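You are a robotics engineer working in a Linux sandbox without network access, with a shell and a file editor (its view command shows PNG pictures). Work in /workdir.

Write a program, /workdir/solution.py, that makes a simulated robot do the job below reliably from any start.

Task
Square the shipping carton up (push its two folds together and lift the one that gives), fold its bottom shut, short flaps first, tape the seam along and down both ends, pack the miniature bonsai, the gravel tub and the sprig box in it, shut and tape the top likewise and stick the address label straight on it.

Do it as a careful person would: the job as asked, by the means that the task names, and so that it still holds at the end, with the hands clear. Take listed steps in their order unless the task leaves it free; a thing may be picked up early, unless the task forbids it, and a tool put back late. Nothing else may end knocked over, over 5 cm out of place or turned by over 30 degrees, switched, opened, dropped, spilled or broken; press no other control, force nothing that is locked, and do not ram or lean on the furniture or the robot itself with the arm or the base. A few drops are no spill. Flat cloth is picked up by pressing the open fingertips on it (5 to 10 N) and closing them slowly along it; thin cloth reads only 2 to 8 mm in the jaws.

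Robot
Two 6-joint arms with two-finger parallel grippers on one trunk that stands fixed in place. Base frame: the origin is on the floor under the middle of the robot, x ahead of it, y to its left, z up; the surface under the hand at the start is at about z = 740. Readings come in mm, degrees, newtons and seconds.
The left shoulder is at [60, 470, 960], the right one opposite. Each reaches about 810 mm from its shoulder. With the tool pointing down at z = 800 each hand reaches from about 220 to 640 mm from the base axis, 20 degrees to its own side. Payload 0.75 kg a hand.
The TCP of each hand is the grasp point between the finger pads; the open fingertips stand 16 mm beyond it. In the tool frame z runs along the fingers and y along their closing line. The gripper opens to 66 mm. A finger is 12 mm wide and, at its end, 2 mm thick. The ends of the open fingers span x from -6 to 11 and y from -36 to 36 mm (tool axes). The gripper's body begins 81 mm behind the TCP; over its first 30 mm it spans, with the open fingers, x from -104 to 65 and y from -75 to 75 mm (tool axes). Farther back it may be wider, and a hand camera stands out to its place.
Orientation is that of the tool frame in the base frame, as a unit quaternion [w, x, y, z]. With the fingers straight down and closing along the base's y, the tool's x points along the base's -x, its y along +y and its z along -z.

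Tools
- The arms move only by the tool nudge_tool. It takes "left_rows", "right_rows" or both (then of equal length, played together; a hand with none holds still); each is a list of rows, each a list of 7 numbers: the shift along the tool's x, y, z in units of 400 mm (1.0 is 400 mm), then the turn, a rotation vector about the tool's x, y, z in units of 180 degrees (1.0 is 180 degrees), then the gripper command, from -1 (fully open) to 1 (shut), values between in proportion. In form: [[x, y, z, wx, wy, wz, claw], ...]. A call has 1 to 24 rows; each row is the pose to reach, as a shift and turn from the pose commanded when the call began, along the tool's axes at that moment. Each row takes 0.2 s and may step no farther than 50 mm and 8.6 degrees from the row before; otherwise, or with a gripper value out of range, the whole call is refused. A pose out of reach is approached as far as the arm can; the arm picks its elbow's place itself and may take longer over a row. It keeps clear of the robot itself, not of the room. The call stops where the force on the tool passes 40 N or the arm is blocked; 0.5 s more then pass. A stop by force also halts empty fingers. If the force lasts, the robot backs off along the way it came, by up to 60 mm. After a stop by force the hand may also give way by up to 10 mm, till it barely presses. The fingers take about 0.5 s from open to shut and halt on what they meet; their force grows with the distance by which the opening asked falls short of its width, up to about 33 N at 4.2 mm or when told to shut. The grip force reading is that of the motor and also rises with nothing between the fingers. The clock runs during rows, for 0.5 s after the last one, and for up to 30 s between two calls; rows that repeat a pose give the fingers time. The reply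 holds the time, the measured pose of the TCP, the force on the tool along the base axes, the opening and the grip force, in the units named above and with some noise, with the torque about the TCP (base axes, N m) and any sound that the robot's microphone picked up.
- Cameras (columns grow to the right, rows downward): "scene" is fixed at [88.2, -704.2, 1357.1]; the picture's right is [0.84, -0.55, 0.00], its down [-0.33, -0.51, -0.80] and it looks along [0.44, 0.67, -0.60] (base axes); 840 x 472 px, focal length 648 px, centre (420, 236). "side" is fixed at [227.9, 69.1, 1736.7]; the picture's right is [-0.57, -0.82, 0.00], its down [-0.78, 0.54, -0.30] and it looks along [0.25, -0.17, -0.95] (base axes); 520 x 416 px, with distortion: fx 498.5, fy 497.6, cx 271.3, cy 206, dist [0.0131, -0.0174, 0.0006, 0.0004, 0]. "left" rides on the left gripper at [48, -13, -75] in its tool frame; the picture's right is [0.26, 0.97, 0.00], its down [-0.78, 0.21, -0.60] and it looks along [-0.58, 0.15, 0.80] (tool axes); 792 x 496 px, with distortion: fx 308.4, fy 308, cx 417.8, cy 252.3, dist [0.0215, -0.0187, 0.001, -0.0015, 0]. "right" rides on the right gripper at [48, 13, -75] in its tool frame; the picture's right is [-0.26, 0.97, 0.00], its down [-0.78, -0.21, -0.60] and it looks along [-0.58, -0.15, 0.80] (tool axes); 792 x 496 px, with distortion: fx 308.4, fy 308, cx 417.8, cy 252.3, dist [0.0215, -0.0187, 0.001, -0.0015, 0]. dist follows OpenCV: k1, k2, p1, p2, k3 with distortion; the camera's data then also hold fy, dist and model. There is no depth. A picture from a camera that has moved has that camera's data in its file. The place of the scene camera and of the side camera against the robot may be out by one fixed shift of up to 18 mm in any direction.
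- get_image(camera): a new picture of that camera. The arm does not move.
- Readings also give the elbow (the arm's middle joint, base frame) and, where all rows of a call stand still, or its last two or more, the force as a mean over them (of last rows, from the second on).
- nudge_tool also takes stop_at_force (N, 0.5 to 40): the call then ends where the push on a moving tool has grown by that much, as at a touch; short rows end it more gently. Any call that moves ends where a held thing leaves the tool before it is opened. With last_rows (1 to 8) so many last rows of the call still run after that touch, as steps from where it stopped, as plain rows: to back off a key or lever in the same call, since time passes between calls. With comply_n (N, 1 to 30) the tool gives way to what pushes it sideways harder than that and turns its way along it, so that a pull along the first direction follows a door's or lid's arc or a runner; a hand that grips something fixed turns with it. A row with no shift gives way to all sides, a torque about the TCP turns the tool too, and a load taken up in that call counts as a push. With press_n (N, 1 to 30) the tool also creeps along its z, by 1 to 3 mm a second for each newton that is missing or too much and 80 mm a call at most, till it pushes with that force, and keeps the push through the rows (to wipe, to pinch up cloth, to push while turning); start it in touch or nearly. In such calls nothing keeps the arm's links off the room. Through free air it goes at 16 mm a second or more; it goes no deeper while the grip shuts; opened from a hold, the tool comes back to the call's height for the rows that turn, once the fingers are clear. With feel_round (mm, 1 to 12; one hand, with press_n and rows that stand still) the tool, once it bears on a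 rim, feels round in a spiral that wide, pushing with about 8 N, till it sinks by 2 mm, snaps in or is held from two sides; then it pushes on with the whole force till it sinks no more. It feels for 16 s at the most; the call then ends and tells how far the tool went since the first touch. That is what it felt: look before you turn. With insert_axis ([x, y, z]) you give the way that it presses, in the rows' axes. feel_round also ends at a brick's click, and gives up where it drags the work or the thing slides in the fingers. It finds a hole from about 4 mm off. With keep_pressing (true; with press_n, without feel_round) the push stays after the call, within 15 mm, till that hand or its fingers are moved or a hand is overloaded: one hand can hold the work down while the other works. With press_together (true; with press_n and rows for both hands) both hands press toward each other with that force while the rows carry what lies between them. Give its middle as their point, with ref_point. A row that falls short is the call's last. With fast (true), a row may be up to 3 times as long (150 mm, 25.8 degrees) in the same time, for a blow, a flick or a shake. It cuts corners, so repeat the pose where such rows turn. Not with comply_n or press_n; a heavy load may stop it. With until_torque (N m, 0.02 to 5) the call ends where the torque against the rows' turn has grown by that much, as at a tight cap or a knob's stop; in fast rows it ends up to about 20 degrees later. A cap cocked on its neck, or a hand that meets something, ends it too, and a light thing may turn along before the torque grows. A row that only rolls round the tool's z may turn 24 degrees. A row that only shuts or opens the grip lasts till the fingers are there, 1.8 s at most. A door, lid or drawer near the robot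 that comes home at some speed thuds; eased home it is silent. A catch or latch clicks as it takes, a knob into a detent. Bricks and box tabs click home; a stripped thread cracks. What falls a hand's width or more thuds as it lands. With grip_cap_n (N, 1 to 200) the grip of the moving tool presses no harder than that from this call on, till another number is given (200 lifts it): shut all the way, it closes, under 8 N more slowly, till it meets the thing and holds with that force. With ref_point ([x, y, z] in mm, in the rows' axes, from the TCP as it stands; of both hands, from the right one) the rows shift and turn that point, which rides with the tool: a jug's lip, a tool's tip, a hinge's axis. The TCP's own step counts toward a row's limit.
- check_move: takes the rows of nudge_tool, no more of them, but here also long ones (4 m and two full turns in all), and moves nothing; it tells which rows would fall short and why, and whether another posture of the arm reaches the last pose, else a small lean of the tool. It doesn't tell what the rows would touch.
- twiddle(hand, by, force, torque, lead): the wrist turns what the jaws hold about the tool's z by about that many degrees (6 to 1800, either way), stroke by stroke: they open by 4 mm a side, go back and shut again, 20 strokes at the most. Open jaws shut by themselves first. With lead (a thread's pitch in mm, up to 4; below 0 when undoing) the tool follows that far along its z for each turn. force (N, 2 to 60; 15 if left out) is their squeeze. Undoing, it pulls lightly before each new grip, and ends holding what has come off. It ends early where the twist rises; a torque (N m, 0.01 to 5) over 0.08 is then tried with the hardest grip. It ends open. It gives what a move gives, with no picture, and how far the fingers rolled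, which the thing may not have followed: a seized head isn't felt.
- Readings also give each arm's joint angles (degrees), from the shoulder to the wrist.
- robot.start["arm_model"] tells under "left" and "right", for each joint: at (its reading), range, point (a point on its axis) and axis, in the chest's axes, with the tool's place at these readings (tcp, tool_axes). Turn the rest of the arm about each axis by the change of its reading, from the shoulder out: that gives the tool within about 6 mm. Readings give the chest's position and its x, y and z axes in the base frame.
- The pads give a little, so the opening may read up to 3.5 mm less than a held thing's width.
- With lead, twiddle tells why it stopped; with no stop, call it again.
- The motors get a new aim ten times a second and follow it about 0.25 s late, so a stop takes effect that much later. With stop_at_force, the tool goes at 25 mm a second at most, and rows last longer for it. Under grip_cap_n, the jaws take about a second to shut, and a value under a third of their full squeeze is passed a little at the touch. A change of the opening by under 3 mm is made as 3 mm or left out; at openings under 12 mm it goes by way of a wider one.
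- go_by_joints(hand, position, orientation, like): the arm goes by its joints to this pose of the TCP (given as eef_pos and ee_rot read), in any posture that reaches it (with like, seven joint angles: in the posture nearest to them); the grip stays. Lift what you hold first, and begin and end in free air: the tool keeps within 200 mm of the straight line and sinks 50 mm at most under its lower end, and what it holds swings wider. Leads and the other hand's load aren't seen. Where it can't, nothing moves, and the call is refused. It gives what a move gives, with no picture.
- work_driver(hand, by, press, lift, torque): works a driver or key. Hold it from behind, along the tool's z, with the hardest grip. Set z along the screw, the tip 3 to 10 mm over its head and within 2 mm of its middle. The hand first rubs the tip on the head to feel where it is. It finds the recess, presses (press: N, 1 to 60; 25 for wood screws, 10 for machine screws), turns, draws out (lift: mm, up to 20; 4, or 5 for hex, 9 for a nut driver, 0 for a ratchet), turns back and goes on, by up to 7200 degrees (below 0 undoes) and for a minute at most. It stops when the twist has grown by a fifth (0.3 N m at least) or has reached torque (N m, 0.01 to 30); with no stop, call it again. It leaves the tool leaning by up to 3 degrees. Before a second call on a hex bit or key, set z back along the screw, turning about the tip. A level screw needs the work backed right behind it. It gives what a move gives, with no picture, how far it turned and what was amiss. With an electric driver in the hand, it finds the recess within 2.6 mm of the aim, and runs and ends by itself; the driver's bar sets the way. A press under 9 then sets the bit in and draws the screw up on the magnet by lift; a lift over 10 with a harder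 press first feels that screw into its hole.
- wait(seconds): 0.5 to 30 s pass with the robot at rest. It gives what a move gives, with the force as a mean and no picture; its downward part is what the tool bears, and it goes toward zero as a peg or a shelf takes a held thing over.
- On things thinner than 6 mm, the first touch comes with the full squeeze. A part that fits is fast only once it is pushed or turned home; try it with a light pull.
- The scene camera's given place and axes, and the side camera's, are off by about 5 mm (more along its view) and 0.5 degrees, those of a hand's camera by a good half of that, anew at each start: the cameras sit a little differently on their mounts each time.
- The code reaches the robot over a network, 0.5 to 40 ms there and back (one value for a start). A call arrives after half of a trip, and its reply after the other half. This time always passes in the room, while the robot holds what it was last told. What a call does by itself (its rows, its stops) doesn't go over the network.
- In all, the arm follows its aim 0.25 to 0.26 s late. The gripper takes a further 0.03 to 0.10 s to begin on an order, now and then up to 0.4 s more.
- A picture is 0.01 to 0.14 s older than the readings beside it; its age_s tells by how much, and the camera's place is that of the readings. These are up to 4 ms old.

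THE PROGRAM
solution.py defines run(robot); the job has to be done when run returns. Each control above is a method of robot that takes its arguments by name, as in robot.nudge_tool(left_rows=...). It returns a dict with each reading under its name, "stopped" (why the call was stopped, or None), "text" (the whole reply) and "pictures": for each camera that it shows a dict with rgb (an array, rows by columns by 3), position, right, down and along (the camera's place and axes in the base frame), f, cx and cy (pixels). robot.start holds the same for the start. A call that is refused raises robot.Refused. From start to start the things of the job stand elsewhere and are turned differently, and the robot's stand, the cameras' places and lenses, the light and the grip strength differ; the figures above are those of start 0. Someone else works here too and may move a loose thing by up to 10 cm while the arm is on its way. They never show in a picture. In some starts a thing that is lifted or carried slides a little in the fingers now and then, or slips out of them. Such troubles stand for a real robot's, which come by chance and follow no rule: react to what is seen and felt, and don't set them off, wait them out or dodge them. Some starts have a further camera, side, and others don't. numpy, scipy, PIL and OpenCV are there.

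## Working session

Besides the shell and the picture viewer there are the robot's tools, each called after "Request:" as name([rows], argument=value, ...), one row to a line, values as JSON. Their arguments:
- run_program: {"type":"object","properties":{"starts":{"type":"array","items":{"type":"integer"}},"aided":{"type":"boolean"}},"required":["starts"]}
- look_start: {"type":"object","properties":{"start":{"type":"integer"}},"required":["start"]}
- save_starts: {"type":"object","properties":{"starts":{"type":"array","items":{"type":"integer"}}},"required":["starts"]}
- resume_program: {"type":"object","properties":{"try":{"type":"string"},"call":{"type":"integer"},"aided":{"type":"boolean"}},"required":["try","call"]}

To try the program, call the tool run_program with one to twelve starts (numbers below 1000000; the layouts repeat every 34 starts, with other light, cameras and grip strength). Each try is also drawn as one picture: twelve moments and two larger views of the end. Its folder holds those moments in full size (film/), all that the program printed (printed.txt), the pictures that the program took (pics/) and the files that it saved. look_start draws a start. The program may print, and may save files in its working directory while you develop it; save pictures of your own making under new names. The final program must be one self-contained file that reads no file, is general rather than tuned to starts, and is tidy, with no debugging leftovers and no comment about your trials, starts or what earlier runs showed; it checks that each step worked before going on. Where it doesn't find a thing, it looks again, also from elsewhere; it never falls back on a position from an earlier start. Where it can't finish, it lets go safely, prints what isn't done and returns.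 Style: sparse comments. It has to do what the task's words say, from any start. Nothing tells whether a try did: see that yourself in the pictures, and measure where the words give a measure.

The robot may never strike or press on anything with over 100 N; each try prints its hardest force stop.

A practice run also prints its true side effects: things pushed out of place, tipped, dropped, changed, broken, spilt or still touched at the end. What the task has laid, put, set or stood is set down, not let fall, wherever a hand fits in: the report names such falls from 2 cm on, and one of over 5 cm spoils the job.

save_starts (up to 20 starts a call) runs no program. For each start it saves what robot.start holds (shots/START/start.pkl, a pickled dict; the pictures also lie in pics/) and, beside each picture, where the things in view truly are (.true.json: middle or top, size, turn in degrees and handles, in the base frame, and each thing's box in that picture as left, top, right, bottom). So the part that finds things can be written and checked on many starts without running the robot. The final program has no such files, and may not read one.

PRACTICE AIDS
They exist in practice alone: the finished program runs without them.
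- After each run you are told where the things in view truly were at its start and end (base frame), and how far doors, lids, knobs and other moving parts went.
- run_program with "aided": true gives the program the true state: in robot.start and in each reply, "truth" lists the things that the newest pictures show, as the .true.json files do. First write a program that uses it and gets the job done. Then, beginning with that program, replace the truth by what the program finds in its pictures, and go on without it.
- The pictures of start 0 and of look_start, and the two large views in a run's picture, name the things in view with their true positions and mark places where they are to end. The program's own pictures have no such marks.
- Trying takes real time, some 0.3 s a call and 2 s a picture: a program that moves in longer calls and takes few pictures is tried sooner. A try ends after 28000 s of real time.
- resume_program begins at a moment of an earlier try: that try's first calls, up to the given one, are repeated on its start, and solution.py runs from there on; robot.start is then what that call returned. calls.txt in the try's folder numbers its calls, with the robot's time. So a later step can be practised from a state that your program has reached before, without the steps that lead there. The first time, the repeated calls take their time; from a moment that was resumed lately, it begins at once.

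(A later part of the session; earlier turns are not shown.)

```bash
cd /workdir && cat src/b_rig.py
```

```text
#: Moving the soft arms
class Arm:
    """One arm: what it was told, what it should reach, and the errors of its joints, its camera and its stand."""
    def __init__(self,hand,reading):
        self.hand=hand; self.error=np.zeros(18); self.gap=66.; self.taken_at=None
        self.update(reading); self.forget(); self.hold(None); camera=reading['pictures'][hand]; p,R=self.read
        self.lens=(R.T@(np.array(camera['position'])-p),R.T@camera_axes(camera))
    def update(self,reading):
        w,x,y,z=reading[self.hand+'_ee_rot']
        self.read=(np.array(reading[self.hand+'_eef_pos'],float),Rotation.from_quat([x,y,z,w]).as_matrix())
        self.angles=self.refined(np.delete(reading[self.hand+'_joint angles'],2),*self.read)
        self.opening=reading[self.hand+'_opening']; self.force=np.array(reading[self.hand+'_force'],float)
    def refined(self,q,p,R):
        """Joint readings sharpened by the finer reading of the tool's pose."""
        rough,axes=fk(self.hand,q); J=jacobian(self.hand,q); J[:3]*=5
        error=np.r_[(p-rough)/200,np.radians(spin_of(R@axes.T))]
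        return q+np.degrees(np.linalg.solve(J.T@J+.01*np.eye(6),J.T@error))
    def forget(self):
        self.told=self.read; self.lost=True; self.goal=None; self.bias=np.zeros(6); self.way=np.zeros(6); self.exert()
    def hold(self,name,*load): self.held,self.load,self.width=name,load,self.opening if name else 0
    def exert(self,force=(0,0,0),torque=(0,0,0)): self.wrench=np.r_[force,torque].astype(float)
    @property
    def q(self): return self.angles+self.error[:6]
    @property
    def pose(self): return mounted(self.hand,self.error[12:],*fk(self.hand,self.q))
    @property
    def aim(self): return self.goal or self.pose
    @property
    def miss(self): return self.pose[0]-self.aim[0]
    def give(self,direction):
        """Millimetres that the tool yields for each newton along a direction."""
        lever=direction@jacobian(self.hand,self.q)[:3]
        return 1000*(lever*lever/STIFFNESS).sum()
    def solved(self,p,R,near): return ik(self.hand,*mounted(self.hand,-self.error[12:],p,R),near)
    def reaches(self,pose):
        q=self.solved(*pose[:2],self.q)
        return q is not None and abs(q[4])>=8 and (q>Q_LOW).all() and (q<Q_HIGH).all()
    def line(self,p,R=None,gap=None,step=40.):
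        p0,R0=self.aim; turn=np.zeros(3) if R is None else spin_of(R0.T@R)
        n=int(max(1,np.ceil(norm(p-p0)/step),np.ceil(norm(turn)/7)))
        return [(p0+(p-p0)*k/n,R0@spin(turn*k/n),gap) for k in range(1,n+1)]
    def toward(self,p,R=None,step=40.): return list(takewhile(self.reaches,self.line(p,R,step=step))) or[self.aim]
    def commands(self,path):
        """Poses to ask for so that the tool truly follows the path and exerts its wrench."""
        q=moved=self.q; out=[]
        for p,R,*gap in path:
            q=self.solved(p,R,q)
            if q is None or abs(q[4])<6 or (q<Q_LOW-6).any() or (q>Q_HIGH+6).any(): raise Trouble(f'the {self.hand} hand cannot reach {np.round(p)}')
            sag,friction=slack(self.hand,q); going=np.abs(q-moved)>.06
            self.way=np.where(going,np.sign(q-moved),self.way*.7); moved=np.where(going,q,moved)
            strain=np.degrees(jacobian(self.hand,q).T@self.wrench/STIFFNESS)
            asked=np.clip(q-self.error[:6]-sag+friction*self.way+self.bias+strain,Q_LOW+.3,Q_HIGH-.3)
            out.append((*fk(self.hand,asked),gap[0] if gap else None))
        self.goal=tuple(path[-1][:2])
        return out

class Rig:
    """Both arms, the cameras and the things that the arms must keep clear of."""
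    def __init__(self,robot):
        self.robot=robot; self.arms={hand:Arm(hand,robot.start) for hand in HANDS}
        self.things={}; self.places={}; self.packed=[]; self.carton=self.gun=self.gun_home=None; self.gun_out=self.turning=self.label_laid=False; self.label_turn=0; self.edge=self.ground=None; self.heard=''; self.scene_error=np.zeros(6); self.tints={}
    def __getitem__(self,hand): return self.arms[hand]
    def call(self,control,**arguments):
        try: reply=getattr(self.robot,control)(**arguments)
        except self.robot.Refused as refusal: raise Trouble(f'{control} was refused: {refusal}')
        for arm in self.arms.values(): arm.update(reply)
        self.heard+=' '+(reply.get('heard') or '')
        return reply
    def wait(self,seconds): self.call('wait',seconds=seconds)
    def play(self,paths,**options):
        """Runs a path of (position, orientation, finger gap) for one hand or both together."""
        n=max(map(len,paths.values())); asked={h:self[h].commands(path+path[-1:]*(n-len(path))) for h,path in paths.items()}
        rows={h:[] for h in paths}; last={h:self[h].told for h in paths}
        for k in range(n):
            steps={h:(asked[h][k][0]-last[h][0],spin_of(last[h][1].T@asked[h][k][1])) for h in paths}
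            m=int(max(max(norm(shift)/49,norm(turn)/8.4) for shift,turn in steps.values()))+1
            for h,(shift,turn) in steps.items():
                rows[h]+=[(last[h][0]+shift*j/m,last[h][1]@spin(turn*j/m),asked[h][k][2]) for j in range(1,m+1)]; last[h]=asked[h][k]
        n=len(rows[h])
        for batch in np.array_split(np.arange(n),(n+23)//24):
            arguments={}
            for h in paths:
                arm=self[h]; p0,R0=arm.told; arguments[h+'_rows']=[]
                for p,R,gap in(rows[h][k] for k in batch):
                    arm.gap=arm.gap if gap is None else gap
                    row=(*((p-p0)@R0/400),*(spin_of(R0.T@R)/180),np.clip(1-arm.gap/33,-1,1))
                    arguments[h+'_rows'].append([float(value) for value in row])
                arm.told=(p,R)
            self.check(self.call('nudge_tool',**arguments,**options),paths)
    def check(self,reply,moved):
        """Raises Trouble if a move was stopped or fell well short, or if a hand has lost what it held."""
        shortfalls=[float(mm)+2*float(turn) for mm,turn in re.findall(r'short by ([\d.]+) mm and ([\d.]+)',reply['text'])]
        short=max(shortfalls,default=99*('out of reach' in reply['text'])); why=reply['stopped'] or 'a pose was out of reach'*(short>8)
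        for hand,arm in self.arms.items():
            if why and(hand in moved or hand in why): arm.forget()
            elif short and hand in moved: arm.lost=True
            if hand in why and 'left the tool' in why or arm.opening<arm.width-12: why=why or f'the {arm.held} has slipped out'; self.lose(hand)
        if why: raise Trouble(why)
    def lose(self,hand):
        """Notes that a thing has slipped out of a hand, and about where."""
        arm=self[hand]
        if arm.held in self.places and arm.held not in self.things:
            p,R=arm.pose; self.places[arm.held]=np.r_[(p+R@np.vstack(arm.load)[:,:3].mean(0))[:2],self.places[arm.held][2]]
        arm.hold(None); arm.gap=66.
    def move(self,hand,p,R=None,gap=None,step=40.): self.play({hand:self[hand].line(p,R,gap,step)})
    def shift(self,hand,by,gap=None,step=40.): self.move(hand,self[hand].aim[0]+by,None,gap,step)
    def move_both(self,poses,step=40.): self.play({h:self[h].line(*pose,step=step) for h,pose in poses.items()})
    def withdraw(self,step=25.,**shifts):
        """Takes the push off hands and shifts them, each as far as it can go."""
        for hand in shifts: self[hand].exert()
        self.play({h:self[h].toward(self[h].aim[0]+by,step=step) for h,by in shifts.items()})
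    def grip(self,hands,gap,rows=4,force=200): self.play({h:[(*self[h].aim,gap)]*rows for h in hands},grip_cap_n=force)
    def settle(self,*hands,tolerance=1.,tries=4,most=1.5):
        """Trims the joints' aim until the tools stand where they should."""
        for _ in range(tries):
            off=[self[h] for h in hands if norm(self[h].miss)>tolerance]
            if not off: break
            for arm in off: arm.bias=np.clip(arm.bias+.85*(arm.solved(*arm.aim,arm.q)-arm.q),-most,most)
            self.play({arm.hand:[arm.aim] for arm in off})
    def hop(self,hand,q):
        """Goes by the joints, which also makes the commanded pose known again."""
        arm=self[hand]; asked=np.clip(q-arm.error[:6]-slack(hand,q)[0],Q_LOW+.3,Q_HIGH-.3); p,R=fk(hand,asked); x,y,z,w=Rotation.from_matrix(R).as_quat().tolist()
        self.call('go_by_joints',hand=hand,position=p.tolist(),orientation=[w,x,y,z],like=np.insert(asked,2,0).tolist())
        arm.told=(p,R); arm.goal=mounted(hand,arm.error[12:],*fk(hand,q)); arm.lost=False
    def clearance(self,hand,Q,gap=None,skip=(),alone=False):
        """Distance from the arm to the table, the trunk, the known things and the other arm, for each posture."""
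        arm,other=self[hand],self[OTHER[hand]]; centres,radii=arm_balls(hand,Q,arm.gap if gap is None else gap,arm.load)
        gaps=[block_gap(thing,centres) for name,thing in self.things.items() if name not in skip]
        gaps.append(np.maximum(centres[...,0]-174,centres[...,2]-846)+8+30*alone)
        gaps.append(np.maximum(norm(centres[...,:2]-shoulder(hand)[:2],axis=-1)-105,centres[...,2]-1020)+999*(np.arange(len(radii))>=len(radii)-8))
        if 'table' not in skip: gaps.append(centres[...,2]-TABLE)
        if not alone:
            (others,),sizes=arm_balls(other.hand,other.q,other.gap,other.load)
            squares=(centres**2).sum(-1)[...,None]-2*centres@others.T+(others**2).sum(-1)
            gaps.append((np.sqrt(np.maximum(squares,0))-sizes).min(-1)-10)
        return (np.min(gaps,0)-radii).min(1)
    def rate(self,hand,path,gap=0,skip=('carton','table'),enough=15):
        """How comfortably a hand can follow a path; below zero it cannot."""
        room,Q=postures(hand,path)
        return room if Q is None else min(room,self.clearance(hand,Q,gap,skip,True).min(),enough)
    def route(self,hand,start,end,gap,room=25.):
        """A way through joint space, found with two random trees."""
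        ends=self.clearance(hand,np.array([start,end]),gap)-3; rng=np.random.default_rng(1)
        def span(a,b): return norm((a-b)*[8,8,6,3,4,1.5],axis=-1)
        def free(a,b):
            Q=np.linspace(a,b,int(span(a,b)/22)+2); needed=np.minimum(ends[0]+room/250*span(Q,start),ends[1]+room/250*span(Q,end))
            return (self.clearance(hand,Q,gap)>=np.minimum(room,needed)).all()
        if free(start,end): return [start,end]
        low=[-60,-80,22,-170,min(16,start[4],end[4]),-170]; trees=([[start]],[[end]])
        for k in range(1500):
            scatter=rng.normal(size=6)*[8,12,12,20,15,20]*rng.uniform(.3,1.5+k/200)
            q=np.clip(start+(end-start)*rng.choice([0,1,rng.random()])+scatter,low,Q_HIGH-8); joined=[]
            for tree in trees:
                branch=min(tree,key=lambda way:span(way[-1],q))
                if free(branch[-1],q): tree.append(branch+[q]); joined.append(branch)
            if len(joined)==2: break
        else:
            if room>8: return self.route(hand,start,end,gap,room-20)
            raise Trouble(f'there is no free way for the {hand} hand')
        way=joined[0]+[q]+joined[1][::-1]
        for _ in range(25):
            i,j=sorted(rng.choice(len(way)-1,2,replace=False)); a,b=(way[n]+(way[n+1]-way[n])*rng.random() for n in(i,j))
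            if free(a,b): way=way[:i+1]+[a,b]+way[j+1:]
        return way
    def travel(self,hand,pose,gap=None,then=()):
        """Goes round all known things to a pose, in the posture that suits the path which follows."""
        arm=self[hand]; room,Q=postures(hand,[pose,*then]); gap=None if arm.held else gap
        if room<-4: raise Trouble(f'the {hand} hand cannot reach {np.round(pose[0])}')
        if arm.lost: self.hop(hand,arm.q)
        way=self.route(hand,arm.q,Q[0],max(arm.gap,gap or 0)); Q=np.vstack([np.linspace(a,b,30) for a,b in zip(way,way[1:])])
        p,R=chains(hand,Q)[2:]; turns=np.degrees(Rotation.from_matrix(R[:-1].transpose(0,2,1)@R[1:]).magnitude())
        cost=np.r_[0,np.cumsum(np.max([norm(np.diff(p,axis=0),axis=1)/40,turns/7.2,np.abs(np.diff(Q,axis=0)).max(1)/11],0)+1e-9)]
        marks=np.linspace(0,cost[-1],int(cost[-1])+2)[1:]; rows=[]; side=np.sign(arm.q[4]); arm.bias=np.zeros(6); arm.exert()
        for q in np.stack([np.interp(marks,cost,joint) for joint in Q.T],1):
            if q[4]*side>=9: rows.append((*fk(hand,q),gap)); continue
            if rows: self.play({hand:rows})
            self.hop(hand,q); rows=[]; side=np.sign(q[4])*(abs(q[4])>=9)
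        self.play({hand:rows or [(*pose[:2],gap)]})
    def look(self,*cameras): return [View(self,name,self.robot.get_image(camera=name)['pictures'][name]) for name in cameras]
```

```bash
cd /workdir && cat src/e_plan.py src/f_clear.py src/y_run.py
```

```text
#: Choosing where and how to work
ENOUGH=10.
class Move:
    """A hand's part in a step: its path for a state of the carton, the styles to choose from, its finger gap, the things it may touch and how many of its first poses must stay off the carton."""
    def __init__(self,hand,path,styles=((),),gap=0,skip=(),outside=0): self.hand,self.path,self.styles,self.gap,self.skip,self.outside=hand,path,styles,gap,skip,outside
    def rate(self,rig,carton,style):
        path=self.path(carton,style); balls=hand_balls(self.hand,self.gap); room=rig.rate(self.hand,path,self.gap,('carton','table',*self.skip))
        if room<-20 or not self.outside: return room
        return min(room,(block_gap(carton.block(),np.array([p+balls[:,:3]@R.T for p,R,*_ in path[:self.outside]]))-balls[:,3]).min())
    def best(self,rig,carton,enough=ENOUGH):
        """The rating of the first style whose path is comfortable, or else of the best one, and that style."""
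        best=(-np.inf,None)
        for style in self.styles:
            best=max(best,(min(self.rate(rig,carton,style),enough),style),key=lambda option:option[0])
            if best[0]>=enough: break
        return best
def can_make(rig,moves,carton=None,least=-3): return all(move.best(rig,carton or rig.carton)[0]>least for move in moves)
def room_for(rig,carton):
    points=np.vstack([carton.marks()[0][1]@rz(carton.head).T+spot((carton.x,carton.y)),corners(carton.parts())])
    return min(block_gap(thing,points).min()-10 for name,thing in rig.things.items() if name!='carton')
def footing(rig,carton):
    """Room between the carton and other things, or between its base and the table's edge."""
    if carton.lying: base,overhang=corners(carton.parts()),85
    else: base,overhang=np.array([middle+along*length*t for middle,_,along,length,_ in map(carton.wall,FLAPS) for t in(-.14,.14)]),12*carton.closed_below
    return min(room_for(rig,carton),(base[:,0]-np.polyval(rig.edge,base[:,1])).min()+overhang)
class Sweep:
    """The room that the carton itself needs while it changes its shape."""
    def __init__(self,*changes): self.changes=changes
    def best(self,rig,carton): return min(room_for(rig,carton.but(**change)) for change in self.changes),None
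def station(rig,moves,like,xs,ys,heads,attainable=lambda carton:True):
    """The place for the carton, near the given one, from which the hands make their moves most comfortably."""
    def cost(carton): return np.hypot(carton.x-like.x,carton.y-like.y)/40+abs(carton.head-like.head)/8+5*(carton is not like)
    best=(-30,None); moves=list(moves)
    for carton in sorted([like,*(like.but(x=x,y=y,head=head) for x,y,head in product(xs,ys,heads))],key=cost):
        if ENOUGH-cost(carton)<=best[0]: break
        score=min(ENOUGH,footing(rig,carton))-cost(carton)
        for k,move in enumerate(moves):
            if score<=best[0]: break
            score=min(score,move.best(rig,carton)[0]-cost(carton))
            if score<=best[0]: moves.insert(0,moves.pop(k))
        if score>best[0] and (carton is like or attainable(carton)): best=(score,carton)
    if best[1] is None: raise Trouble('there is no room for the carton')
    DBG('station',best[1],footing(rig,best[1]),[move.best(rig,best[1])[0] for move in moves])
    return best[1]
def apart(a,b): return np.hypot(a.x-b.x,a.y-b.y)+3*abs(a.head-b.head)
def go(rig,hand,path,gap):
    """Travels to the start of a path, after sending the other hand away if that is in the way."""
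    Q=postures(hand,path)[1]
    if Q is not None and not rig[OTHER[hand]].held and rig.clearance(hand,Q[:1],gap,tuple(rig.things))<20: rest(rig,OTHER[hand])
    rig.travel(hand,path[0],gap,path[1:])
def approach(rig,*moves):
    """Brings the hands to the start of their moves and looks again. Returns the carton and each move's style."""
    for attempt in range(5):
        before=rig.carton; styles=[move.best(rig,before)[1] for move in moves]
        for move,style in zip(moves,styles): go(rig,move.hand,move.path(before,style),move.gap)
        rig.settle(*(move.hand for move in moves),tolerance=2.5,tries=1)
        try: track(rig,(),place=3,shear=2)
        except Trouble:
            if attempt<2: track(rig); continue
        if apart(before,rig.carton)<30: return rig.carton,*styles
    raise Trouble('the carton does not stay in one place')
def close_in(rig,hand,name,plan,path_of,gap):
    """Brings a hand before a thing and looks again until it is seen to stay there. Returns its place and what plan made of it."""
    confirmed=False
    for _ in range(5):
        place=rig.places[name]; planned=plan(place); go(rig,hand,path_of(place,planned),gap); rig.settle(hand,tolerance=2,tries=1)
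        seen=locate(rig,rig.look(hand,'scene'),name,place)
        if norm(rig.places[name]-place)<15 and(seen or confirmed): return rig.places[name],planned
        confirmed=not seen and norm(find(rig,name,(hand,))-place)<8
    raise Trouble(f'the {name} does not stay in one place')
def above(pose,height): return pose[0]+UP*height,*pose[1:]

#: Making room
PACKING={'sprig box':(0,36,20),'gravel tub':(21,58,0),'bonsai':(2,34,0)}
CARRYING={'sprig box':24,'gravel tub':45,'bonsai':28}
GYRATION=100.
WIDTH={'sprig box':50,'gravel tub':52,'bonsai':52}
def grasp_pose(place,style,back=0.):
    turn,lean,height,offset=style; head=place[2]+turn; R=orient(head,90+lean)
    return spot(place,height)+level(head)*offset-R[:,2]*back,R
def grasp_styles(hand,name,place,packing=False):
    """Ways to take an item (turn, lean, height, offset), the most natural first."""
    natural=bearing(spot(place)-shoulder(hand))-place[2]
    turns=sorted((0,180) if name=='sprig box' else range(0,360,20),key=lambda turn:abs(wrap(turn-natural)))
    ways=[(lean,CARRYING[name],offset) for offset in((0,24,-24) if name=='sprig box' else(0,)) for lean in(0,-20,20,-35,35,-48,48)]
    return [(turn,*way) for way in([PACKING[name]] if packing else ways) for turn in turns]
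def grasp_move(hand,name,place,packing=False): return Move(hand,lambda _,style:[grasp_pose(place,style,back) for back in(95,0)],grasp_styles(hand,name,place,packing),66,(name,),2)
def parking_line(rig): return min(310,rig.ground[:,1].max()-30)
def best_grasp(rig,hand,name,place,beside=None):
    """How well an item can be taken now, or later with the open carton standing that far beside the parking line."""
    return grasp_move(hand,name,place,bool(beside)).best(rig,Carton(375,parking_line(rig)-beside,-90,closed_below=True).but(front=-20,back=-20) if beside else rig.carton)[0]
def carrying(place,goal,style,lift):
    n=int(max(norm((goal-place)[:2])/35,abs(goal[2]-place[2])/7))+2
    return [above(grasp_pose(place+(goal-place)*t,style),lift) for t in np.linspace(0,1,n)]
def take(rig,hand,name,plan):
    """Takes hold of an item. plan gives the style, and whatever goes with it, for the item's place; that is returned."""
    place,planned=close_in(rig,hand,name,plan,lambda place,planned:[grasp_pose(place,planned[0],back) for back in(95,0)],66); style=planned[0]
    DBG('take',name,place,TRUE(name),style); rig.move(hand,*grasp_pose(place,style,60)); rig.move(hand,*grasp_pose(place,style),step=15); rig.settle(hand,tolerance=1.5)
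    rig.grip([hand],0,6,10); DBG('opening',rig[hand].opening)
    if not -12<rig[hand].opening-WIDTH[name]<8: rig.grip([hand],66); raise Trouble(f'the {name} was missed')
    del rig.things[name]; rig[hand].hold(name,(0,0,25,45)); rig[hand].exert(UP); rig[hand].taken_at=rig[hand].aim
    return planned
def set_down(rig,hand,pose):
    rig.move(hand,*above(pose,4),step=15); rig[hand].exert(); rig.move(hand,*above(pose,-2))
    if rig[hand].miss[2]>12: raise Trouble(f'the {rig[hand].held} does not go down')
    rig.grip([hand],66); rig[hand].hold(None)
def put_back(rig,hand):
    name,pose=rig[hand].held,rig[hand].taken_at
    rig.travel(hand,above(pose,110),None,[pose]); set_down(rig,hand,pose); note(rig,name,rig.places[name]); rig.withdraw(**{hand:-pose[1][:,2]*95})
def parking(rig,hand,name,place):
    """The style of grasp, a good place out of the way and the height for carrying an item there. The right hand only passes items on."""
    others=[thing for other,thing in rig.things.items() if other!=name]; radius=norm(THINGS[name].bounds[0][1][:2]); skip=(name,'table')
    def room(points): return np.min([block_gap(thing,points) for thing in others],0)
    line=parking_line(rig) if hand=='left' else 70; points=rig.ground[(room(rig.ground+UP*9)>radius+8)&(rig.ground[:,1]>=line-70)]
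    cost=norm(points-spot(place),axis=1)+6*np.maximum(80-room(points+UP*9),0)+5*np.maximum(line-points[:,1],0)*(hand=='left')
    least=min(5,best_grasp(rig,hand,name,place)); move=grasp_move(hand,name,place)
    styles=[style for style in move.styles if move.rate(rig,rig.carton,style)>=least][:3]
    for beside,point,turn in product((245,290),points[np.argsort(cost)[:120]],(0,30,-30,60,-60)):
        lift=20 if room(np.linspace(spot(place,20),point+UP*20,20))[2:].min()>=radius else 105
        swing=bearing(point-shoulder(hand))-bearing(spot(place)-shoulder(hand)); goal=np.array([*point[:2],place[2]+swing+turn])
        for style in styles if best_grasp(rig,'left',name,goal,beside*(hand=='left'))>=7 else():
            if rig.rate(hand,carrying(place,goal,style,lift)[::3]+[grasp_pose(goal,style,back) for back in(0,95)],66,skip)>=least-2: return style,goal,lift
    raise Trouble(f'there is no place for the {name}')
def make_room(rig):
    """Moves the items to the left, away from where the carton is worked on."""
    parked=[]
    for _ in range(8):
        names=[name for name in ITEMS if name in rig.things and (name not in parked and rig.places[name][1]<parking_line(rig)-15 or best_grasp(rig,'left',name,rig.places[name],290)<3)]
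        if not names: return
        hand,name=max(product(HANDS,sorted(names,key=lambda name:-rig.places[name][1])),key=lambda job:min(1,best_grasp(rig,*job,rig.places[job[1]])))
        style,goal,lift=take(rig,hand,name,lambda place:parking(rig,hand,name,place))
        path=carrying(rig.places[name],goal,style,lift); rig.move(hand,*path[0],step=20); rig.play({hand:path}); set_down(rig,hand,grasp_pose(goal,style))
        note(rig,name,goal); rig.move(hand,*grasp_pose(goal,style,95),step=25); parked+=[name]*(hand=='left'); DBG('parked',name,goal,lift)
    raise Trouble('the items are still in the way')
def shoved(carton,side,length,turn,t=1.):
    """The flat carton part way through a push along one of its axes."""
    head=carton.head+turn*t; x,y,_=carton.at(75,0,0)+level(carton.head+side+turn*t/2)*length*t-level(head)*75
    return carton.but(x=x,y=y,head=head)
def shoving(carton,side,length,turn,style):
    """Open fingertips push an edge, as far off its middle as the turn calls for, or press on top and drag."""
    on_top,*angles=style
    def pose(t,back=0.):
        now=shoved(carton,side,length,turn,t); head=now.head+side; depth=(136 if side%180 else 188)+back
        if on_top: return by_tip(now.at(75,0,12+back),orient(now.head+105,*angles))
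        return by_tip(now.at(75,0,4.5)-level(head)*depth-level(head+90)*GYRATION**2*np.radians(turn)/length,orient(head,*angles))
    return [above(pose(0,14),55),pose(0,14),*(pose(t) for t in np.linspace(0,1,int(length/12)+3)),pose(1,14),above(pose(1,14),55)]
def shove_plans(carton,goal):
    """Sequences of one or two pushes (side, length, turn) that bring the flat carton to its goal, best first."""
    way=goal.at(75,0,0)-carton.at(75,0,0); wanted=goal.head-carton.head; plans=[]
    for side,corner,share in product((0,90,180,270),(90,-90),(1,.5,0)):
        sides,turns=(side,side+corner),(wanted*share,wanted*(1-share)); state=carton; plan=[]
        lengths=np.linalg.solve(np.array([level(carton.head+sides[k]+(turns[0]+wanted*k)/2)[:2] for k in(0,1)]).T,way[:2])
        for push,length,turn in zip(sides,lengths,turns):
            plan=plan+[(push,max(length,8,GYRATION**2*np.radians(abs(turn))/(135 if push%180 else 85)),turn)]; state=shoved(state,*plan[-1])
            if apart(state,goal)<min(16,apart(carton,goal)-6): plans.append((apart(state,goal)+8*len(plan),plan))
    return [plan for _,plan in sorted(plans)]
def shover(rig,carton,push,may_drag):
    """The move for a push, if a hand can make it and the carton meets nothing on its way."""
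    if min(footing(rig,shoved(carton,*push,t)) for t in(.3,.6,1))<min(0,footing(rig,carton)): return None
    ways=product((False,True) if may_drag and abs(push[2])<4 else(False,),HANDS[::-1])
    moves=(Move(hand,lambda carton,style:shoving(carton,*push,style)[::2],list(product((on_top,),(80,65,95,50,110),(0,180))),66) for on_top,hand in ways)
    return next((move for move in moves if move.best(rig,carton)[0]>=2),None)
def first_push(rig,may_drag,goal):
    """The first push of a feasible way to the goal, and its move."""
    for push,*later in shove_plans(rig.carton,goal):
        move=shover(rig,rig.carton,push,may_drag)
        if move and(not later or shover(rig,shoved(rig.carton,*push),later[0],may_drag)): return push,move
def shove(rig,push,move):
    hand=move.hand; carton,style=approach(rig,move); path=shoving(carton,*push,style); DBG('shove',hand,push,style,shoved(carton,*push))
    rig.move(hand,*path[1],step=25); rig.settle(hand,tolerance=2); rig[hand].exert(-UP*7*style[0])
    rig.play({hand:rig[hand].line(*path[2],step=5)+path[3:-2]}); rig.settle(hand,tolerance=2,tries=2); rig[hand].exert()
    rig.play({hand:path[-2:]}); expect(rig,shoved(carton,*push)); track(rig,(hand,))

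#: The job
def taping_place(rig):
    carrying=[cage_move(hand,start=rig.carton) for hand in HANDS] if rig.carton.front>70 else[carry_move(rig.carton)]
    later=LABEL_MOVES if rig.carton.closed_below else[cage_move(hand,goal=UPRIGHT) for hand in HANDS]
    return station(rig,[*carrying,HOLD_MOVE,*STROKE_MOVES,*later],rig.carton.but(x=380,y=-175,head=-50,shear=90),range(345,466,15),range(-210,-104,15),range(-65,-34,5))
def fold_flaps(rig):
    """Folds the short flaps in, then the long ones, and brings the carton to where it is taped."""
    if rig.carton.back<BENT:
        if not rig.carton.closed_below and abs(rig.carton.shear-90)>8: square(rig)
        within_reach(rig,FLAP_MOVES,packing_place if rig.carton.closed_below else shear_bench); fold_short_flaps(rig); crease(rig,'back')
        rig['right'].hold(None); rig.withdraw(right=UP*60+rig.carton.d*25); rest(rig,'right'); expect(rig,rig.carton.but(right=85)); track(rig)
    if rig.carton.front<BENT: crease(rig,'front',taping_place(rig))
def tape(rig):
    fold_flaps(rig); within_reach(rig,(HOLD_MOVE,*STROKE_MOVES),taping_place); hold_shut(rig)
    if not can_make(rig,STROKE_MOVES,least=-7): raise Trouble('the carton has slid out of reach')
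    take_gun(rig); lay_tape(rig)
def finish(rig):
    for hand in HANDS: rest(rig,hand)
def let_go(rig):
    """Frees the hands from the carton, draws them clear and puts back what they hold."""
    top=max(origin[2]+(centres+halves)[:,2].max() for name,(origin,_,centres,halves) in rig.things.items() if name!='leaflet')
    for hand,arm in rig.arms.items():
        arm.exert(); arm.goal=None
        if arm.held=='carton': arm.hold(None)
    for hand in HANDS:
        with suppress(Trouble): rig[hand].held or rig.grip([hand],max(rig[hand].gap,46))
    for shift in(lambda arm:UP*12-arm.pose[1][:,2]*45*(not arm.held),lambda arm:UP*np.clip(top+70-arm.pose[0][2],0,250)):
        for hand,arm in rig.arms.items():
            with suppress(Trouble): rig.withdraw(**{hand:shift(arm)})
    for hand,arm in rig.arms.items():
        with suppress(Trouble):
            if arm.held in ITEMS: put_back(rig,hand)
            if arm.held=='tape gun': put_gun(rig)
            rest(rig,hand)
def recover(rig):
    """After a failed step: clears the hands, then looks at the carton and for whatever has slipped out."""
    let_go(rig)
    if rig.carton is None: return
    review(rig)
    if rig.gun_out: rig.things={name:thing for name,thing in rig.things.items() if name not in GUNS}
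    for name in FIRST_SEEN:
        if name in rig.things or name in rig.packed or name in(arm.held for arm in rig.arms.values()) or name in GUNS and set(GUNS)&set(rig.things): continue
        if name in ITEMS and rig.carton.closed_below and is_packed(rig,name): rig.packed.append(name)
        else: find(rig,name)
    if rig.gun_out and not rig['right'].held: right_gun(rig); rest(rig,'right')
STEPS=(('find the things',survey),('make room for the carton',make_room),('open the carton',open_tube),('stand it up',stand_up),('square it',square),
 ('fold the bottom flaps',fold_flaps),('tape the bottom',tape),('put the tape gun back',put_gun),('turn the carton over',turn_over),('spread the top flaps',splay),('pack the items',pack_all),
 ('fold the top flaps',fold_flaps),('tape the top',tape),('put the tape gun back again',put_gun),('stick the label on',stick_label),('move the hands clear',finish))
ATTEMPTS=5
def run(robot):
    rig=Rig(robot)
    for number,(name,step) in enumerate(STEPS):
        if DBG_SKIP(rig,number): continue
        for attempt in range(ATTEMPTS):
            try:
                if attempt: recover(rig)
                step(rig); break
            except Exception as trouble: print(f'Trouble in the step "{name}": {trouble}'); DBG_TRACE()
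        else:
            with suppress(Exception): let_go(rig)
            print('Not done:',', '.join(name for name,_ in STEPS[number:-1])); return
    print('The carton is packed, taped and labelled.')
```

```bash
cd /workdir && cat src/d_find.py src/k_pack.py
```

```text
#: Finding things
def calibrate(rig,views,carton,reaches=(70,40,20,10,5,4)):
    """Learns the joints' offsets and the cameras' errors from many views of the flat carton."""
    share={'scene':slice(3,9),'left':slice(9,27),'right':slice(27,45)}; guess=np.r_[carton.x,carton.y,carton.head,np.zeros(42)]
    spread=[40,40,10,12,12,12,.5,.5,.5,*[.7,.25,.25,3,2,3,2.5,2.5,2,.25,.25,.25,3,3,1.5,.2,.2,.01]*2]
    x=np.r_[guess[:3],rig.scene_error,rig['left'].error,rig['right'].error]
    def state(x):
        for view in views: view.place(x[share[view.name]])
        return carton.but(x=x[0],y=x[1],head=x[2])
    for reach in reaches:
        parts=state(x).parts(); seen=[edges(view,parts,reach,9.) for view in views]
        def errors(x):
            points=corners(state(x).parts())
            return np.concatenate([((view.pixels(weights@points)-uv)*normal).sum(1) for view,(weights,uv,normal,_) in zip(views,seen)])
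        x,left,_=solve(errors,x,guess,spread,max(1.2,reach/3))
    rig.scene_error=x[share['scene']]
    for hand,arm in rig.arms.items(): arm.error=x[share[hand]]; arm.goal=None
    return state(x),(np.abs(left)<1.5).sum()/sum(s[3] for s in seen)
def disc(x,y,z,r): return np.array([p for p in patch(x-r,x+r,y-r,y+r,z,7) if np.hypot(p[0]-x,p[1]-y)<=r])

class Thing:
    """How a thing looks: its parts, coloured marks to search for, the headings to try and its bounds."""
    def __init__(self,parts,marks,heads,*bounds): self.parts,self.marks,self.heads,self.bounds=parts,marks,heads,bounds

THINGS={
 'leaflet':Thing([('white',slab(np.array([-211,-96,0.]),*np.array([[422,0,0],[0,145.5,265],[0,2,0]])))],
    [('white',np.array([(x,145*t-96,265*t) for x in range(-200,201,20) for t in(.02,.3,.6,.95)])),('table',patch(-200,200,-112,-112,0,20))],range(-130,-49,5),((-212,-97,0),(212,97,90)),((-212,-49,0),(212,97,180)),((-212,0,0),(212,97,267))),
 'tape gun':Thing([('red',bar(-152.5,-23.6,-16.8,29,10.7,15,5)),('card',drum(37.2,10.1,4.5,53.5,54.1,n=36)),('red',drum(37.2,10.1,53.5,55.2,36,n=36))],
    [('red',patch(-148,-28,-24,-10,42,7)),('red',disc(36,10,54,28))],range(-180,180,6),((-154,-30,0),(0,-5,45)),((-20,-25,0),(93,42,56)),((2,-50,0),(70,65,56)),((70,-63,0),(156,0,58))),
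 'overturned gun':Thing(placed([('red',bar(-152.5,-23.6,16.8,26,10.7,15,5)),('card',drum(37.2,-10.1,2,51,54.1,n=36)),('solid',np.array([[(x,y,z) for x,y in((-40,-18),(72,-19),(147,52),(147,57),(-40,42))] for z in(53,55)],float))],0,ry(-2.7)),
    [('red',patch(-148,-45,10,24,39,6)),('card',np.c_[37+45*cos(np.arange(205,340,5)),-10+45*sin(np.arange(205,340,5)),np.full(27,50)]),('solid',patch(-30,90,10,38,54,14))],range(-180,180,6),((-154,5,0),(0,30,45)),((-40,-65,0),(156,63,58))),
 'label':Thing([('white',brick((-38.3,-58,75.4),(38.3,58,75.9))),('',brick((-60,-33,0),(60,85,74)))],
    [('white',patch(-35,35,-54,54,75)),('solid',patch(-50,50,-25,75,36,20)),('dark',np.vstack([patch(x,x,-20,75,72,5) for x in(-50,50)]))],range(-140,-39,5),((-60,-33,0),(60,85,77)),((-39,-58,68),(39,0,77))),
 'sprig box':Thing([('purple',brick((-45,-25,0),(45,25,35)))],[('purple',patch(-42,42,-22,22,34,7)),('purple',patch(-42,42,-22,22,12,14))],range(-90,90,10),((-45,-25,0),(45,25,35))),
 'gravel tub':Thing([('green',drum(0,0,52,62,26))],[('green',disc(0,0,60,22)),('solid',disc(0,0,12,15))],[0],((-26,-26,0),(26,26,62))),
 'bonsai':Thing([('white',drum(0,0,26.3,28.3,27)),('red',drum(0,0,49,65.4,15.4,25.7)),('red',drum(0,0,65.4,81.8,25.7,15.4))],
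    [('red',np.vstack([disc(0,0,z,15) for z in(54,72)])),('solid',disc(0,0,12,20))],[0],((-28,-28,0),(28,28,87)))}
def on_edge(turn,height,top):
    """The tape gun as it may come to stand after a fall."""
    R=rx(-90)@rz(turn); p=UP*height-R[:,2]*29; marks=[('red',patch(-148,-40,-17,-17,29,4)),('solid',disc(37,10,29,45)[::2])]
    return Thing(placed(THINGS['tape gun'].parts,p,R),placed(marks,p,R),range(-180,180,6),((-155,-30,0),(155,30,top)))
ON_EDGE={'gun on its roll':on_edge(-20.5,50,160),'gun on its roller':on_edge(186.5,45,115)}
THINGS.update(ON_EDGE)
ITEMS=('sprig box','gravel tub','bonsai')
GUNS=('tape gun','overturned gun',*ON_EDGE)
FIRST_SEEN=('leaflet','tape gun','label',*ITEMS)
def spot(place,z=0.): return np.array([place[0],place[1],TABLE+z])
def note(rig,name,place):
    thing=THINGS[name]; head=place[2]*(len(thing.heads)>1); rig.places[name]=np.array([*place[:2],head]); rig.things[name]=block(spot(place),head,*thing.bounds)
def sighting(rig,views,name,near):
    """The share of a thing's outline that is confirmed at its likeliest place, and that place; no share if it is not found."""
    thing=THINGS[name]; low,high=((220,-760),(940,rig.ground[:,1].max()+55)) if near is None else(near[:2]-130,near[:2]+130)
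    def fitted(guess,spread): return fit(views,lambda x:placed(thing.parts,spot(x),rz(x[2])),guess,spread,(12,6,4),5.)
    taken=[rig.things[other] for other in('leaflet','label',*GUNS*(name not in GUNS)) if other!=name and other in rig.things]
    for _ in range(3):
        guess,votes=search(views,thing.marks,low,high,thing.heads,8 if name=='leaflet' else 5,taken); place,share,doubt=fitted(guess,(10,10,8))
        found=doubt[:2].max()<2.5 and share>(.3 if name=='bonsai' and votes>.6 else.45 if votes>(0 if name=='sprig box' else.25) else.75)
        if found or votes<.25: break
        taken=[*taken,block(spot(guess),0,((-50,-50,0),(50,50,50)))]
    if near is not None:
        again,confirmed,doubt=fitted(near,(3,3,3))
        if confirmed>(share-.05 if found else.6) and doubt[:2].min()<1.5: place,share,found=again,confirmed,True
        place[2]=near[2]+wrap(place[2]-near[2],180 if name=='sprig box' else 360)
    if not found and name not in GUNS[1:]: DBG('not found',name,guess,votes*100,place,share*100,doubt,TRUE(name.replace('overturned ','')))
    return share*found,place
def locate(rig,views,name,near=None):
    """Looks for a thing all over the table, or at and round a known place. Tells whether it was found. A gun that fell may lie any way up."""
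    views=[view.past(rig.carton) for view in views]; names=GUNS if name in GUNS and not any(gun in rig.things for gun in GUNS) and rig.gun_out else[name]
    (share,place),name=max(((sighting(rig,views,name,near),name) for name in names),key=lambda option:option[0][0])
    if share: note(rig,name,place)
    return share>0
def vantages(rig,hand,target,distances,downs=(85,68,50)):
    """Postures, clear of everything, from which a hand's camera sees the target above its fingertips."""
    sight=frame(np.array([-.32,-.1*SIDE[hand],.95]),np.array([0,1.,0])); Q=[]
    for distance,down,head,roll in product(distances,downs,range(0,360,30),range(0,360,30)):
        R=orient(head,down,roll); q=ik(hand,target-R[:,2]*distance-R@sight.T@rig[hand].lens[0],R@sight.T)
        if q is not None and (q>Q_LOW+12).all() and (q<Q_HIGH-12).all() and q[4]>22 and q[2]>36: Q.append(q)
    return np.array(Q)[rig.clearance(hand,np.array(Q),66)>40] if Q else np.zeros((0,6))
def effort(Q,q): return norm((Q-q)*[2,2,1.5,1,1,.6],axis=-1)
def look_from(rig,hand,q): rig.travel(hand,fk(hand,q),66); return rig.look(hand)
def look_at(rig,hand,target,others=(),distances=(260,340),downs=(85,68,50)):
    """A hand camera's view of the target, from another side than the other views."""
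    Q=vantages(rig,hand,target,distances,downs)
    if not len(Q): return []
    p,R=chains(hand,Q)[2:]; rays=unit(p+R@rig[hand].lens[0]-target); apart=np.min([np.full(len(Q),.7),*(norm(rays-unit(view.p-target),axis=1) for view in others)],0)
    return look_from(rig,hand,Q[(300*apart-effort(Q,rig[hand].q)+60*rays[:,2]).argmax()])
def rest(rig,hand): rig.travel(hand,(np.array([330,-420.*SIDE[hand],1030]),orient(0,80)))
def find(rig,name,hands=HANDS):
    """Looks for a thing where it was, then from other sides and over the rest of the table."""
    near=rig.places.get(name); views=[]
    for k,target in enumerate([near]*2*(near is not None)+[(330,220),(530,200),(400,400),(420,-50),(620,-150),(480,-480),(650,-560)][::-1 if name in GUNS else 1]):
        hand='left' if target[1]>-60 and 'left' in hands else hands[-1]; views=views[-3:]+look_at(rig,hand,spot(target,30),views[-1:])
        if locate(rig,views+rig.look('scene'),name,near if k<2 else None): return rig.places[name]
    raise Trouble(f'the {name} was not found')
def expect(rig,carton): rig.carton=carton; rig.things['carton']=carton.block()
def track(rig,hands=HANDS,loose=(),place=25,shear=3):
    """Fits the carton to new pictures. If doubt is left, the given hands look from elsewhere."""
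    guess=rig.carton; views=rig.look('scene',*HANDS); hands=[hand for hand in hands if not rig[hand].held]
    for attempt in range(5):
        state,share,doubt=guess.matched(views,loose,place,shear)
        if share<.7: state,share,doubt=max((state,share,doubt),guess.sought(views,130).matched(views,loose,25,shear),key=lambda result:result[1])
        DBG('track',len(views),state,share*100,doubt,TRUE())
        state=state.settled()
        surprise=hands and attempt<2 and any(abs(getattr(state,name)-getattr(guess,name))>9 for name in loose)
        if share>.6 and not surprise and doubt<(3.5 if not hands else 1.2 if attempt<3 else 2): expect(rig,state); return state
        if not hands: break
        if share>.6: rig.things['carton']=state.block()
        views=views+look_at(rig,hands[attempt%len(hands)],rig.things['carton'][0],views,(280,360))
    raise Trouble('the carton does not look as it should')
def review(rig):
    """Finds out afresh in what state the carton is, trying each that a failed step may have left."""
    last=rig.carton; views=rig.look('scene'); bodies=[last]
    for hand in HANDS*2: views+=look_at(rig,hand,rig.things['carton'][0],views,(330,420)); rest(rig,hand)
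    if last.closed_below: pass
    elif rig.turning: bodies.append(Carton(last.x,last.y,last.head-25,closed_below=True))
    elif last.left<10: bodies+=[Carton(last.x,last.y,last.head,*state) for state in((3,True),(22,True),(45,True),(45,False),(75,False),(110,False))]
    states=[guess.matched(views,shear=8)[0] for guess in(last,*(body.sought(views,200) for body in bodies))]
    state=max(states,key=lambda state:state.support(views)+15*(state is states[0])); state,share,_=state.matched(views,FLAPS[::-1]*(not state.lying)); DBG('review',state,share*100,TRUE())
    if share<.6: raise Trouble('the carton is not in a state that is known')
    expect(rig,state.settled())
def front_edge(views):
    """The table's near edge as the coefficients of x over y."""
    X,Y=np.meshgrid(np.arange(170,420,4.),np.arange(-400,451,20.)); points=np.dstack([X,Y,X*0+TABLE]); votes=0
    for view in views:
        colours=view.sample(view.colours,view.pixels(points)); votes=votes+view.shows(points)*(2*colour_is('table',colours)+colour_is('card',colours)-1)
    rise=cv2.filter2D(np.clip(votes,-1,1),-1,np.r_[-np.ones(8),0,np.ones(8)][None]); rows=rise.max(1)>10; x,y=X[0,rise.argmax(1)][rows],Y[rows,0]
    if len(x)<5: raise Trouble("the table's edge was not seen")
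    lines=[(slope,np.median(x-slope*y)) for slope in np.arange(-.3,.3,.01)]
    return np.array(min(lines,key=lambda line:np.median(np.abs(np.polyval(line,y)-x))))
def safe_ground(views):
    """Points on the left half of the table that lie well within its edges."""
    X,Y=np.meshgrid(np.arange(180,640,10.),np.arange(-100,600,10.)); points=np.dstack([X,Y,X*0+TABLE])
    votes,known=np.sum([view.votes('table',points) for view in views],0); seen=cv2.morphologyEx(np.uint8(votes>.2-.4*known),cv2.MORPH_OPEN,np.ones((3,3)))
    border=max(cv2.findContours(seen,cv2.RETR_EXTERNAL,cv2.CHAIN_APPROX_SIMPLE)[0],key=cv2.contourArea)
    return points[(cv2.erode(cv2.fillConvexPoly(seen*0,cv2.convexHull(border),1),np.ones((9,9)))>0)&(X>255)&(X<560)&(Y<480)]
def survey(rig):
    """Calibrates the arms on the flat carton and finds everything else."""
    views=rig.look('scene',*HANDS); flat=Carton(0,0,0,2,True)
    rig.things={'unseen':block(UP*TABLE,0,((590,-530,0),(850,170,270)),((250,-600,0),(750,600,90)))}
    for hand in HANDS: rest(rig,hand)
    views+=rig.look('scene'); scene=views[-1]
    for hand in HANDS[::-1]:
        views+=look_at(rig,hand,spot((430,-30-100*SIDE[hand])),distances=(400,460))
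        (flat.x,flat.y,flat.head),votes=search(views,flat.marks(),(280,-340),(640,120),range(-130,-29,5),8); rest(rig,hand)
        if votes>.5: break
    if votes<.3: raise Trouble('the flat carton was not found')
    views=[scene]
    for hand in HANDS:
        Q=np.vstack([vantages(rig,hand,flat.at(u,v,10),(250,340)) for u,v in((-30,-70),(-30,70),(75,0),(180,-70),(180,70))]); chosen=[Q[effort(Q,rig[hand].q).argmin()]]
        Q=Q[(np.abs(Q[:,3])<75)&(np.abs(Q[:,5]-chosen[0][5])<130)]
        for _ in range(7): chosen.append(Q[np.min([effort(Q,q) for q in chosen],0).argmax()])
        while chosen: views+=look_from(rig,hand,chosen.pop(effort(np.array(chosen),rig[hand].q).argmin()))
        rest(rig,hand)
    flat,share=calibrate(rig,views,flat); DBG('share',share*100,flat,TRUE())
    if share<.68: raise Trouble('the views of the flat carton do not agree')
    for hand,place in(('right',(480,-480)),('left',(330,200)),('left',(540,200)),('left',(380,380))): views+=look_at(rig,hand,spot(place),distances=(330,400))
    rig.edge=front_edge(views); rig.ground=safe_ground(views)
    for name in FIRST_SEEN:
        if not locate(rig,views,name): find(rig,name)
    expect(rig,flat); del rig.things['unseen']; DBG(rig.places,rig.edge*[100,1])

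#: Packing
SLOTS={'sprig box':(-62,0,7.5),'gravel tub':(79,180,7.5),'bonsai':(17,180,4.5)}
SPLAYED={'left':'back','right':'front'}
def splay_pose(carton,hand,style,angle,back=0.):
    """A hand pinching the top edge of a long flap."""
    lean,roll=style; upward=UP*cos(angle)-carton.wall(SPLAYED[hand])[1]*sin(angle); along=-SIDE[hand]*carton.d
    return carton.flap(SPLAYED[hand],angle,66+back,0,np.interp(lean,[35,55],[20,45])*SIDE[hand]),frame(along*sin(lean)-upward*cos(lean),cross(upward,along))@rz(roll)
def splay_move(hand,goal=None):
    def path(carton,style):
        first=getattr(carton,SPLAYED[hand]); last=carton.toward(goal or carton,1)
        return [splay_pose(carton,hand,style,first,35),splay_pose(carton,hand,style,first),*(splay_pose(last,hand,style,angle) for angle in(first,-22,-45))]
    return Move(hand,path,list(product((55,45,35),(0,180))),44)
def in_carton(carton,name,place,style,u):
    """An item's place in the carton, with the heading that spares the wrist a long turn."""
    head=place[2]+bearing(carton.mid-shoulder('left'))-bearing(spot(place)-shoulder('left'))
    return np.array([*carton.at(u,0,0)[:2],head+wrap(carton.head+SLOTS[name][1]-style[0]-head)])
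def lowering(carton,name,place,style):
    """From over the rim to the carton's floor, passing clear of the end walls."""
    u,_,floor=SLOTS[name]; clear=np.clip(u,-52,68)
    return [above(grasp_pose(in_carton(carton,name,place,style,u),style),z) for u,z in((min(clear,20),200),(clear,130),(clear,floor+14),(u,floor+4),(u,floor))]
def packing(carton,name,place,style):
    over=in_carton(carton,name,place,style,np.clip(SLOTS[name][0],-52,20))
    return [*(above(grasp_pose(place,style),z) for z in(0,100)),*carrying(place,over,style,200)]
def pack_move(name,place):
    def path(carton,style): return [grasp_pose(place,style,95),*packing(carton,name,place,style)[::2],*lowering(carton,name,place,style)[:3]]
    return Move('left',path,grasp_styles('left',name,place,True),66,(name,),2)
def packing_place(rig):
    splayed=Carton(375,25,-80,closed_below=True).but(front=-20,back=-20)
    return station(rig,[*(pack_move(name,rig.places[name]) for name in ITEMS if name in rig.things),*map(splay_move,HANDS),*FLAP_MOVES],splayed,range(345,466,15),range(-20,101,15),range(-100,-64,5))
def splay(rig):
    """Carries the carton to where it is packed and bends its long flaps outward, to let the gripper in."""
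    goal=packing_place(rig); within_reach(rig,[splay_move(hand,goal) for hand in HANDS],packing_place); carton,*styles=approach(rig,*(splay_move(hand,goal) for hand in HANDS)); goal=carton.toward(goal.but(shear=carton.shear),1)
    def poses(state,t=0.,back=0.): return {h:splay_pose(state,h,style,getattr(carton,SPLAYED[h])*(1-t)-45*t,back) for h,style in zip(HANDS,styles)}
    def follow(steps): rig.play({h:[step[h] for step in steps] for h in HANDS})
    rig.move_both(poses(carton,0,30)); rig.settle(*HANDS); rig.move_both(poses(carton),15); rig.settle(*HANDS); pinch(rig,HANDS)
    follow([poses(carton.toward(goal,t)) for t in np.linspace(0,1,int(apart(carton,goal)/12)+2)[1:]])
    for hand in HANDS: out=goal.wall(SPLAYED[hand])[1]; rig[hand].exert(out*3-UP*2,cross(UP,out)*.35)
    follow([poses(goal,t) for t in np.linspace(0,1,10)[1:]]); rig.wait(5); DBG_LOOK('splayed')
    for hand in HANDS: rig[hand].exert(); rig[hand].held=None
    follow([poses(goal,t) for t in np.linspace(1,.45,6)[1:]]); rig.grip(HANDS,24,3); rig.move_both(poses(goal,.45,50),15); expect(rig,goal.but(front=-20,back=-20))
    rest(rig,'right'); carton=track(rig,loose=('front','back'))
    if max(carton.front,carton.back)>-10: raise Trouble('the long flaps do not stay out')
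def is_packed(rig,name):
    """Whether the item's colour is seen inside the carton."""
    carton=rig.carton; points=np.array([[carton.at(u,v,-20) for u in range(-100,101,5)] for v in range(-65,66,5)])
    def seen(views): return any((view.past(carton).votes(THINGS[name].marks[0][0],points)[0]>0).sum()>25 for view in views)
    return seen(rig.look('left')) or seen(look_at(rig,'left',carton.mid,distances=(330,400),downs=(88,78)))
def pack(rig,name):
    within_reach(rig,[pack_move(name,rig.places[name])],packing_place); style,=take(rig,'left',name,lambda place:pack_move(name,place).best(rig,rig.carton)[1:]); place=rig.places[name]
    path=packing(rig.carton,name,place,style); rig.move('left',*path[2],step=20); rig.play({'left':path[3:]}); rig.settle('left',tolerance=2,tries=2)
    carton=rig.carton
    if apart(carton,track(rig,('right',)))>20 or not rig.packed: carton=rig.carton
    expect(rig,carton); path=lowering(carton,name,place,style); rig.move('left',*path[0]); rig.move('left',*path[1],step=20); rig.settle('left'); DBG_LOOK('in',of=name,cam='left')
    rig.move('left',*path[2],step=10); rig.settle('left'); DBG_LOOK('low',of=name,cam='left'); set_down(rig,'left',path[4]); DBG(MISS('left'))
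    rig.move('left',*path[2]); rig.move('left',*path[1],step=25); rig.move('left',*path[0],step=25); DBG_LOOK('out',inside=name,cam='left')
    if not is_packed(rig,name): raise Trouble(f'the {name} is not in the carton')
    rig.packed.append(name)
def pack_all(rig):
    for name in ITEMS:
        if name not in rig.packed: pack(rig,name)
```

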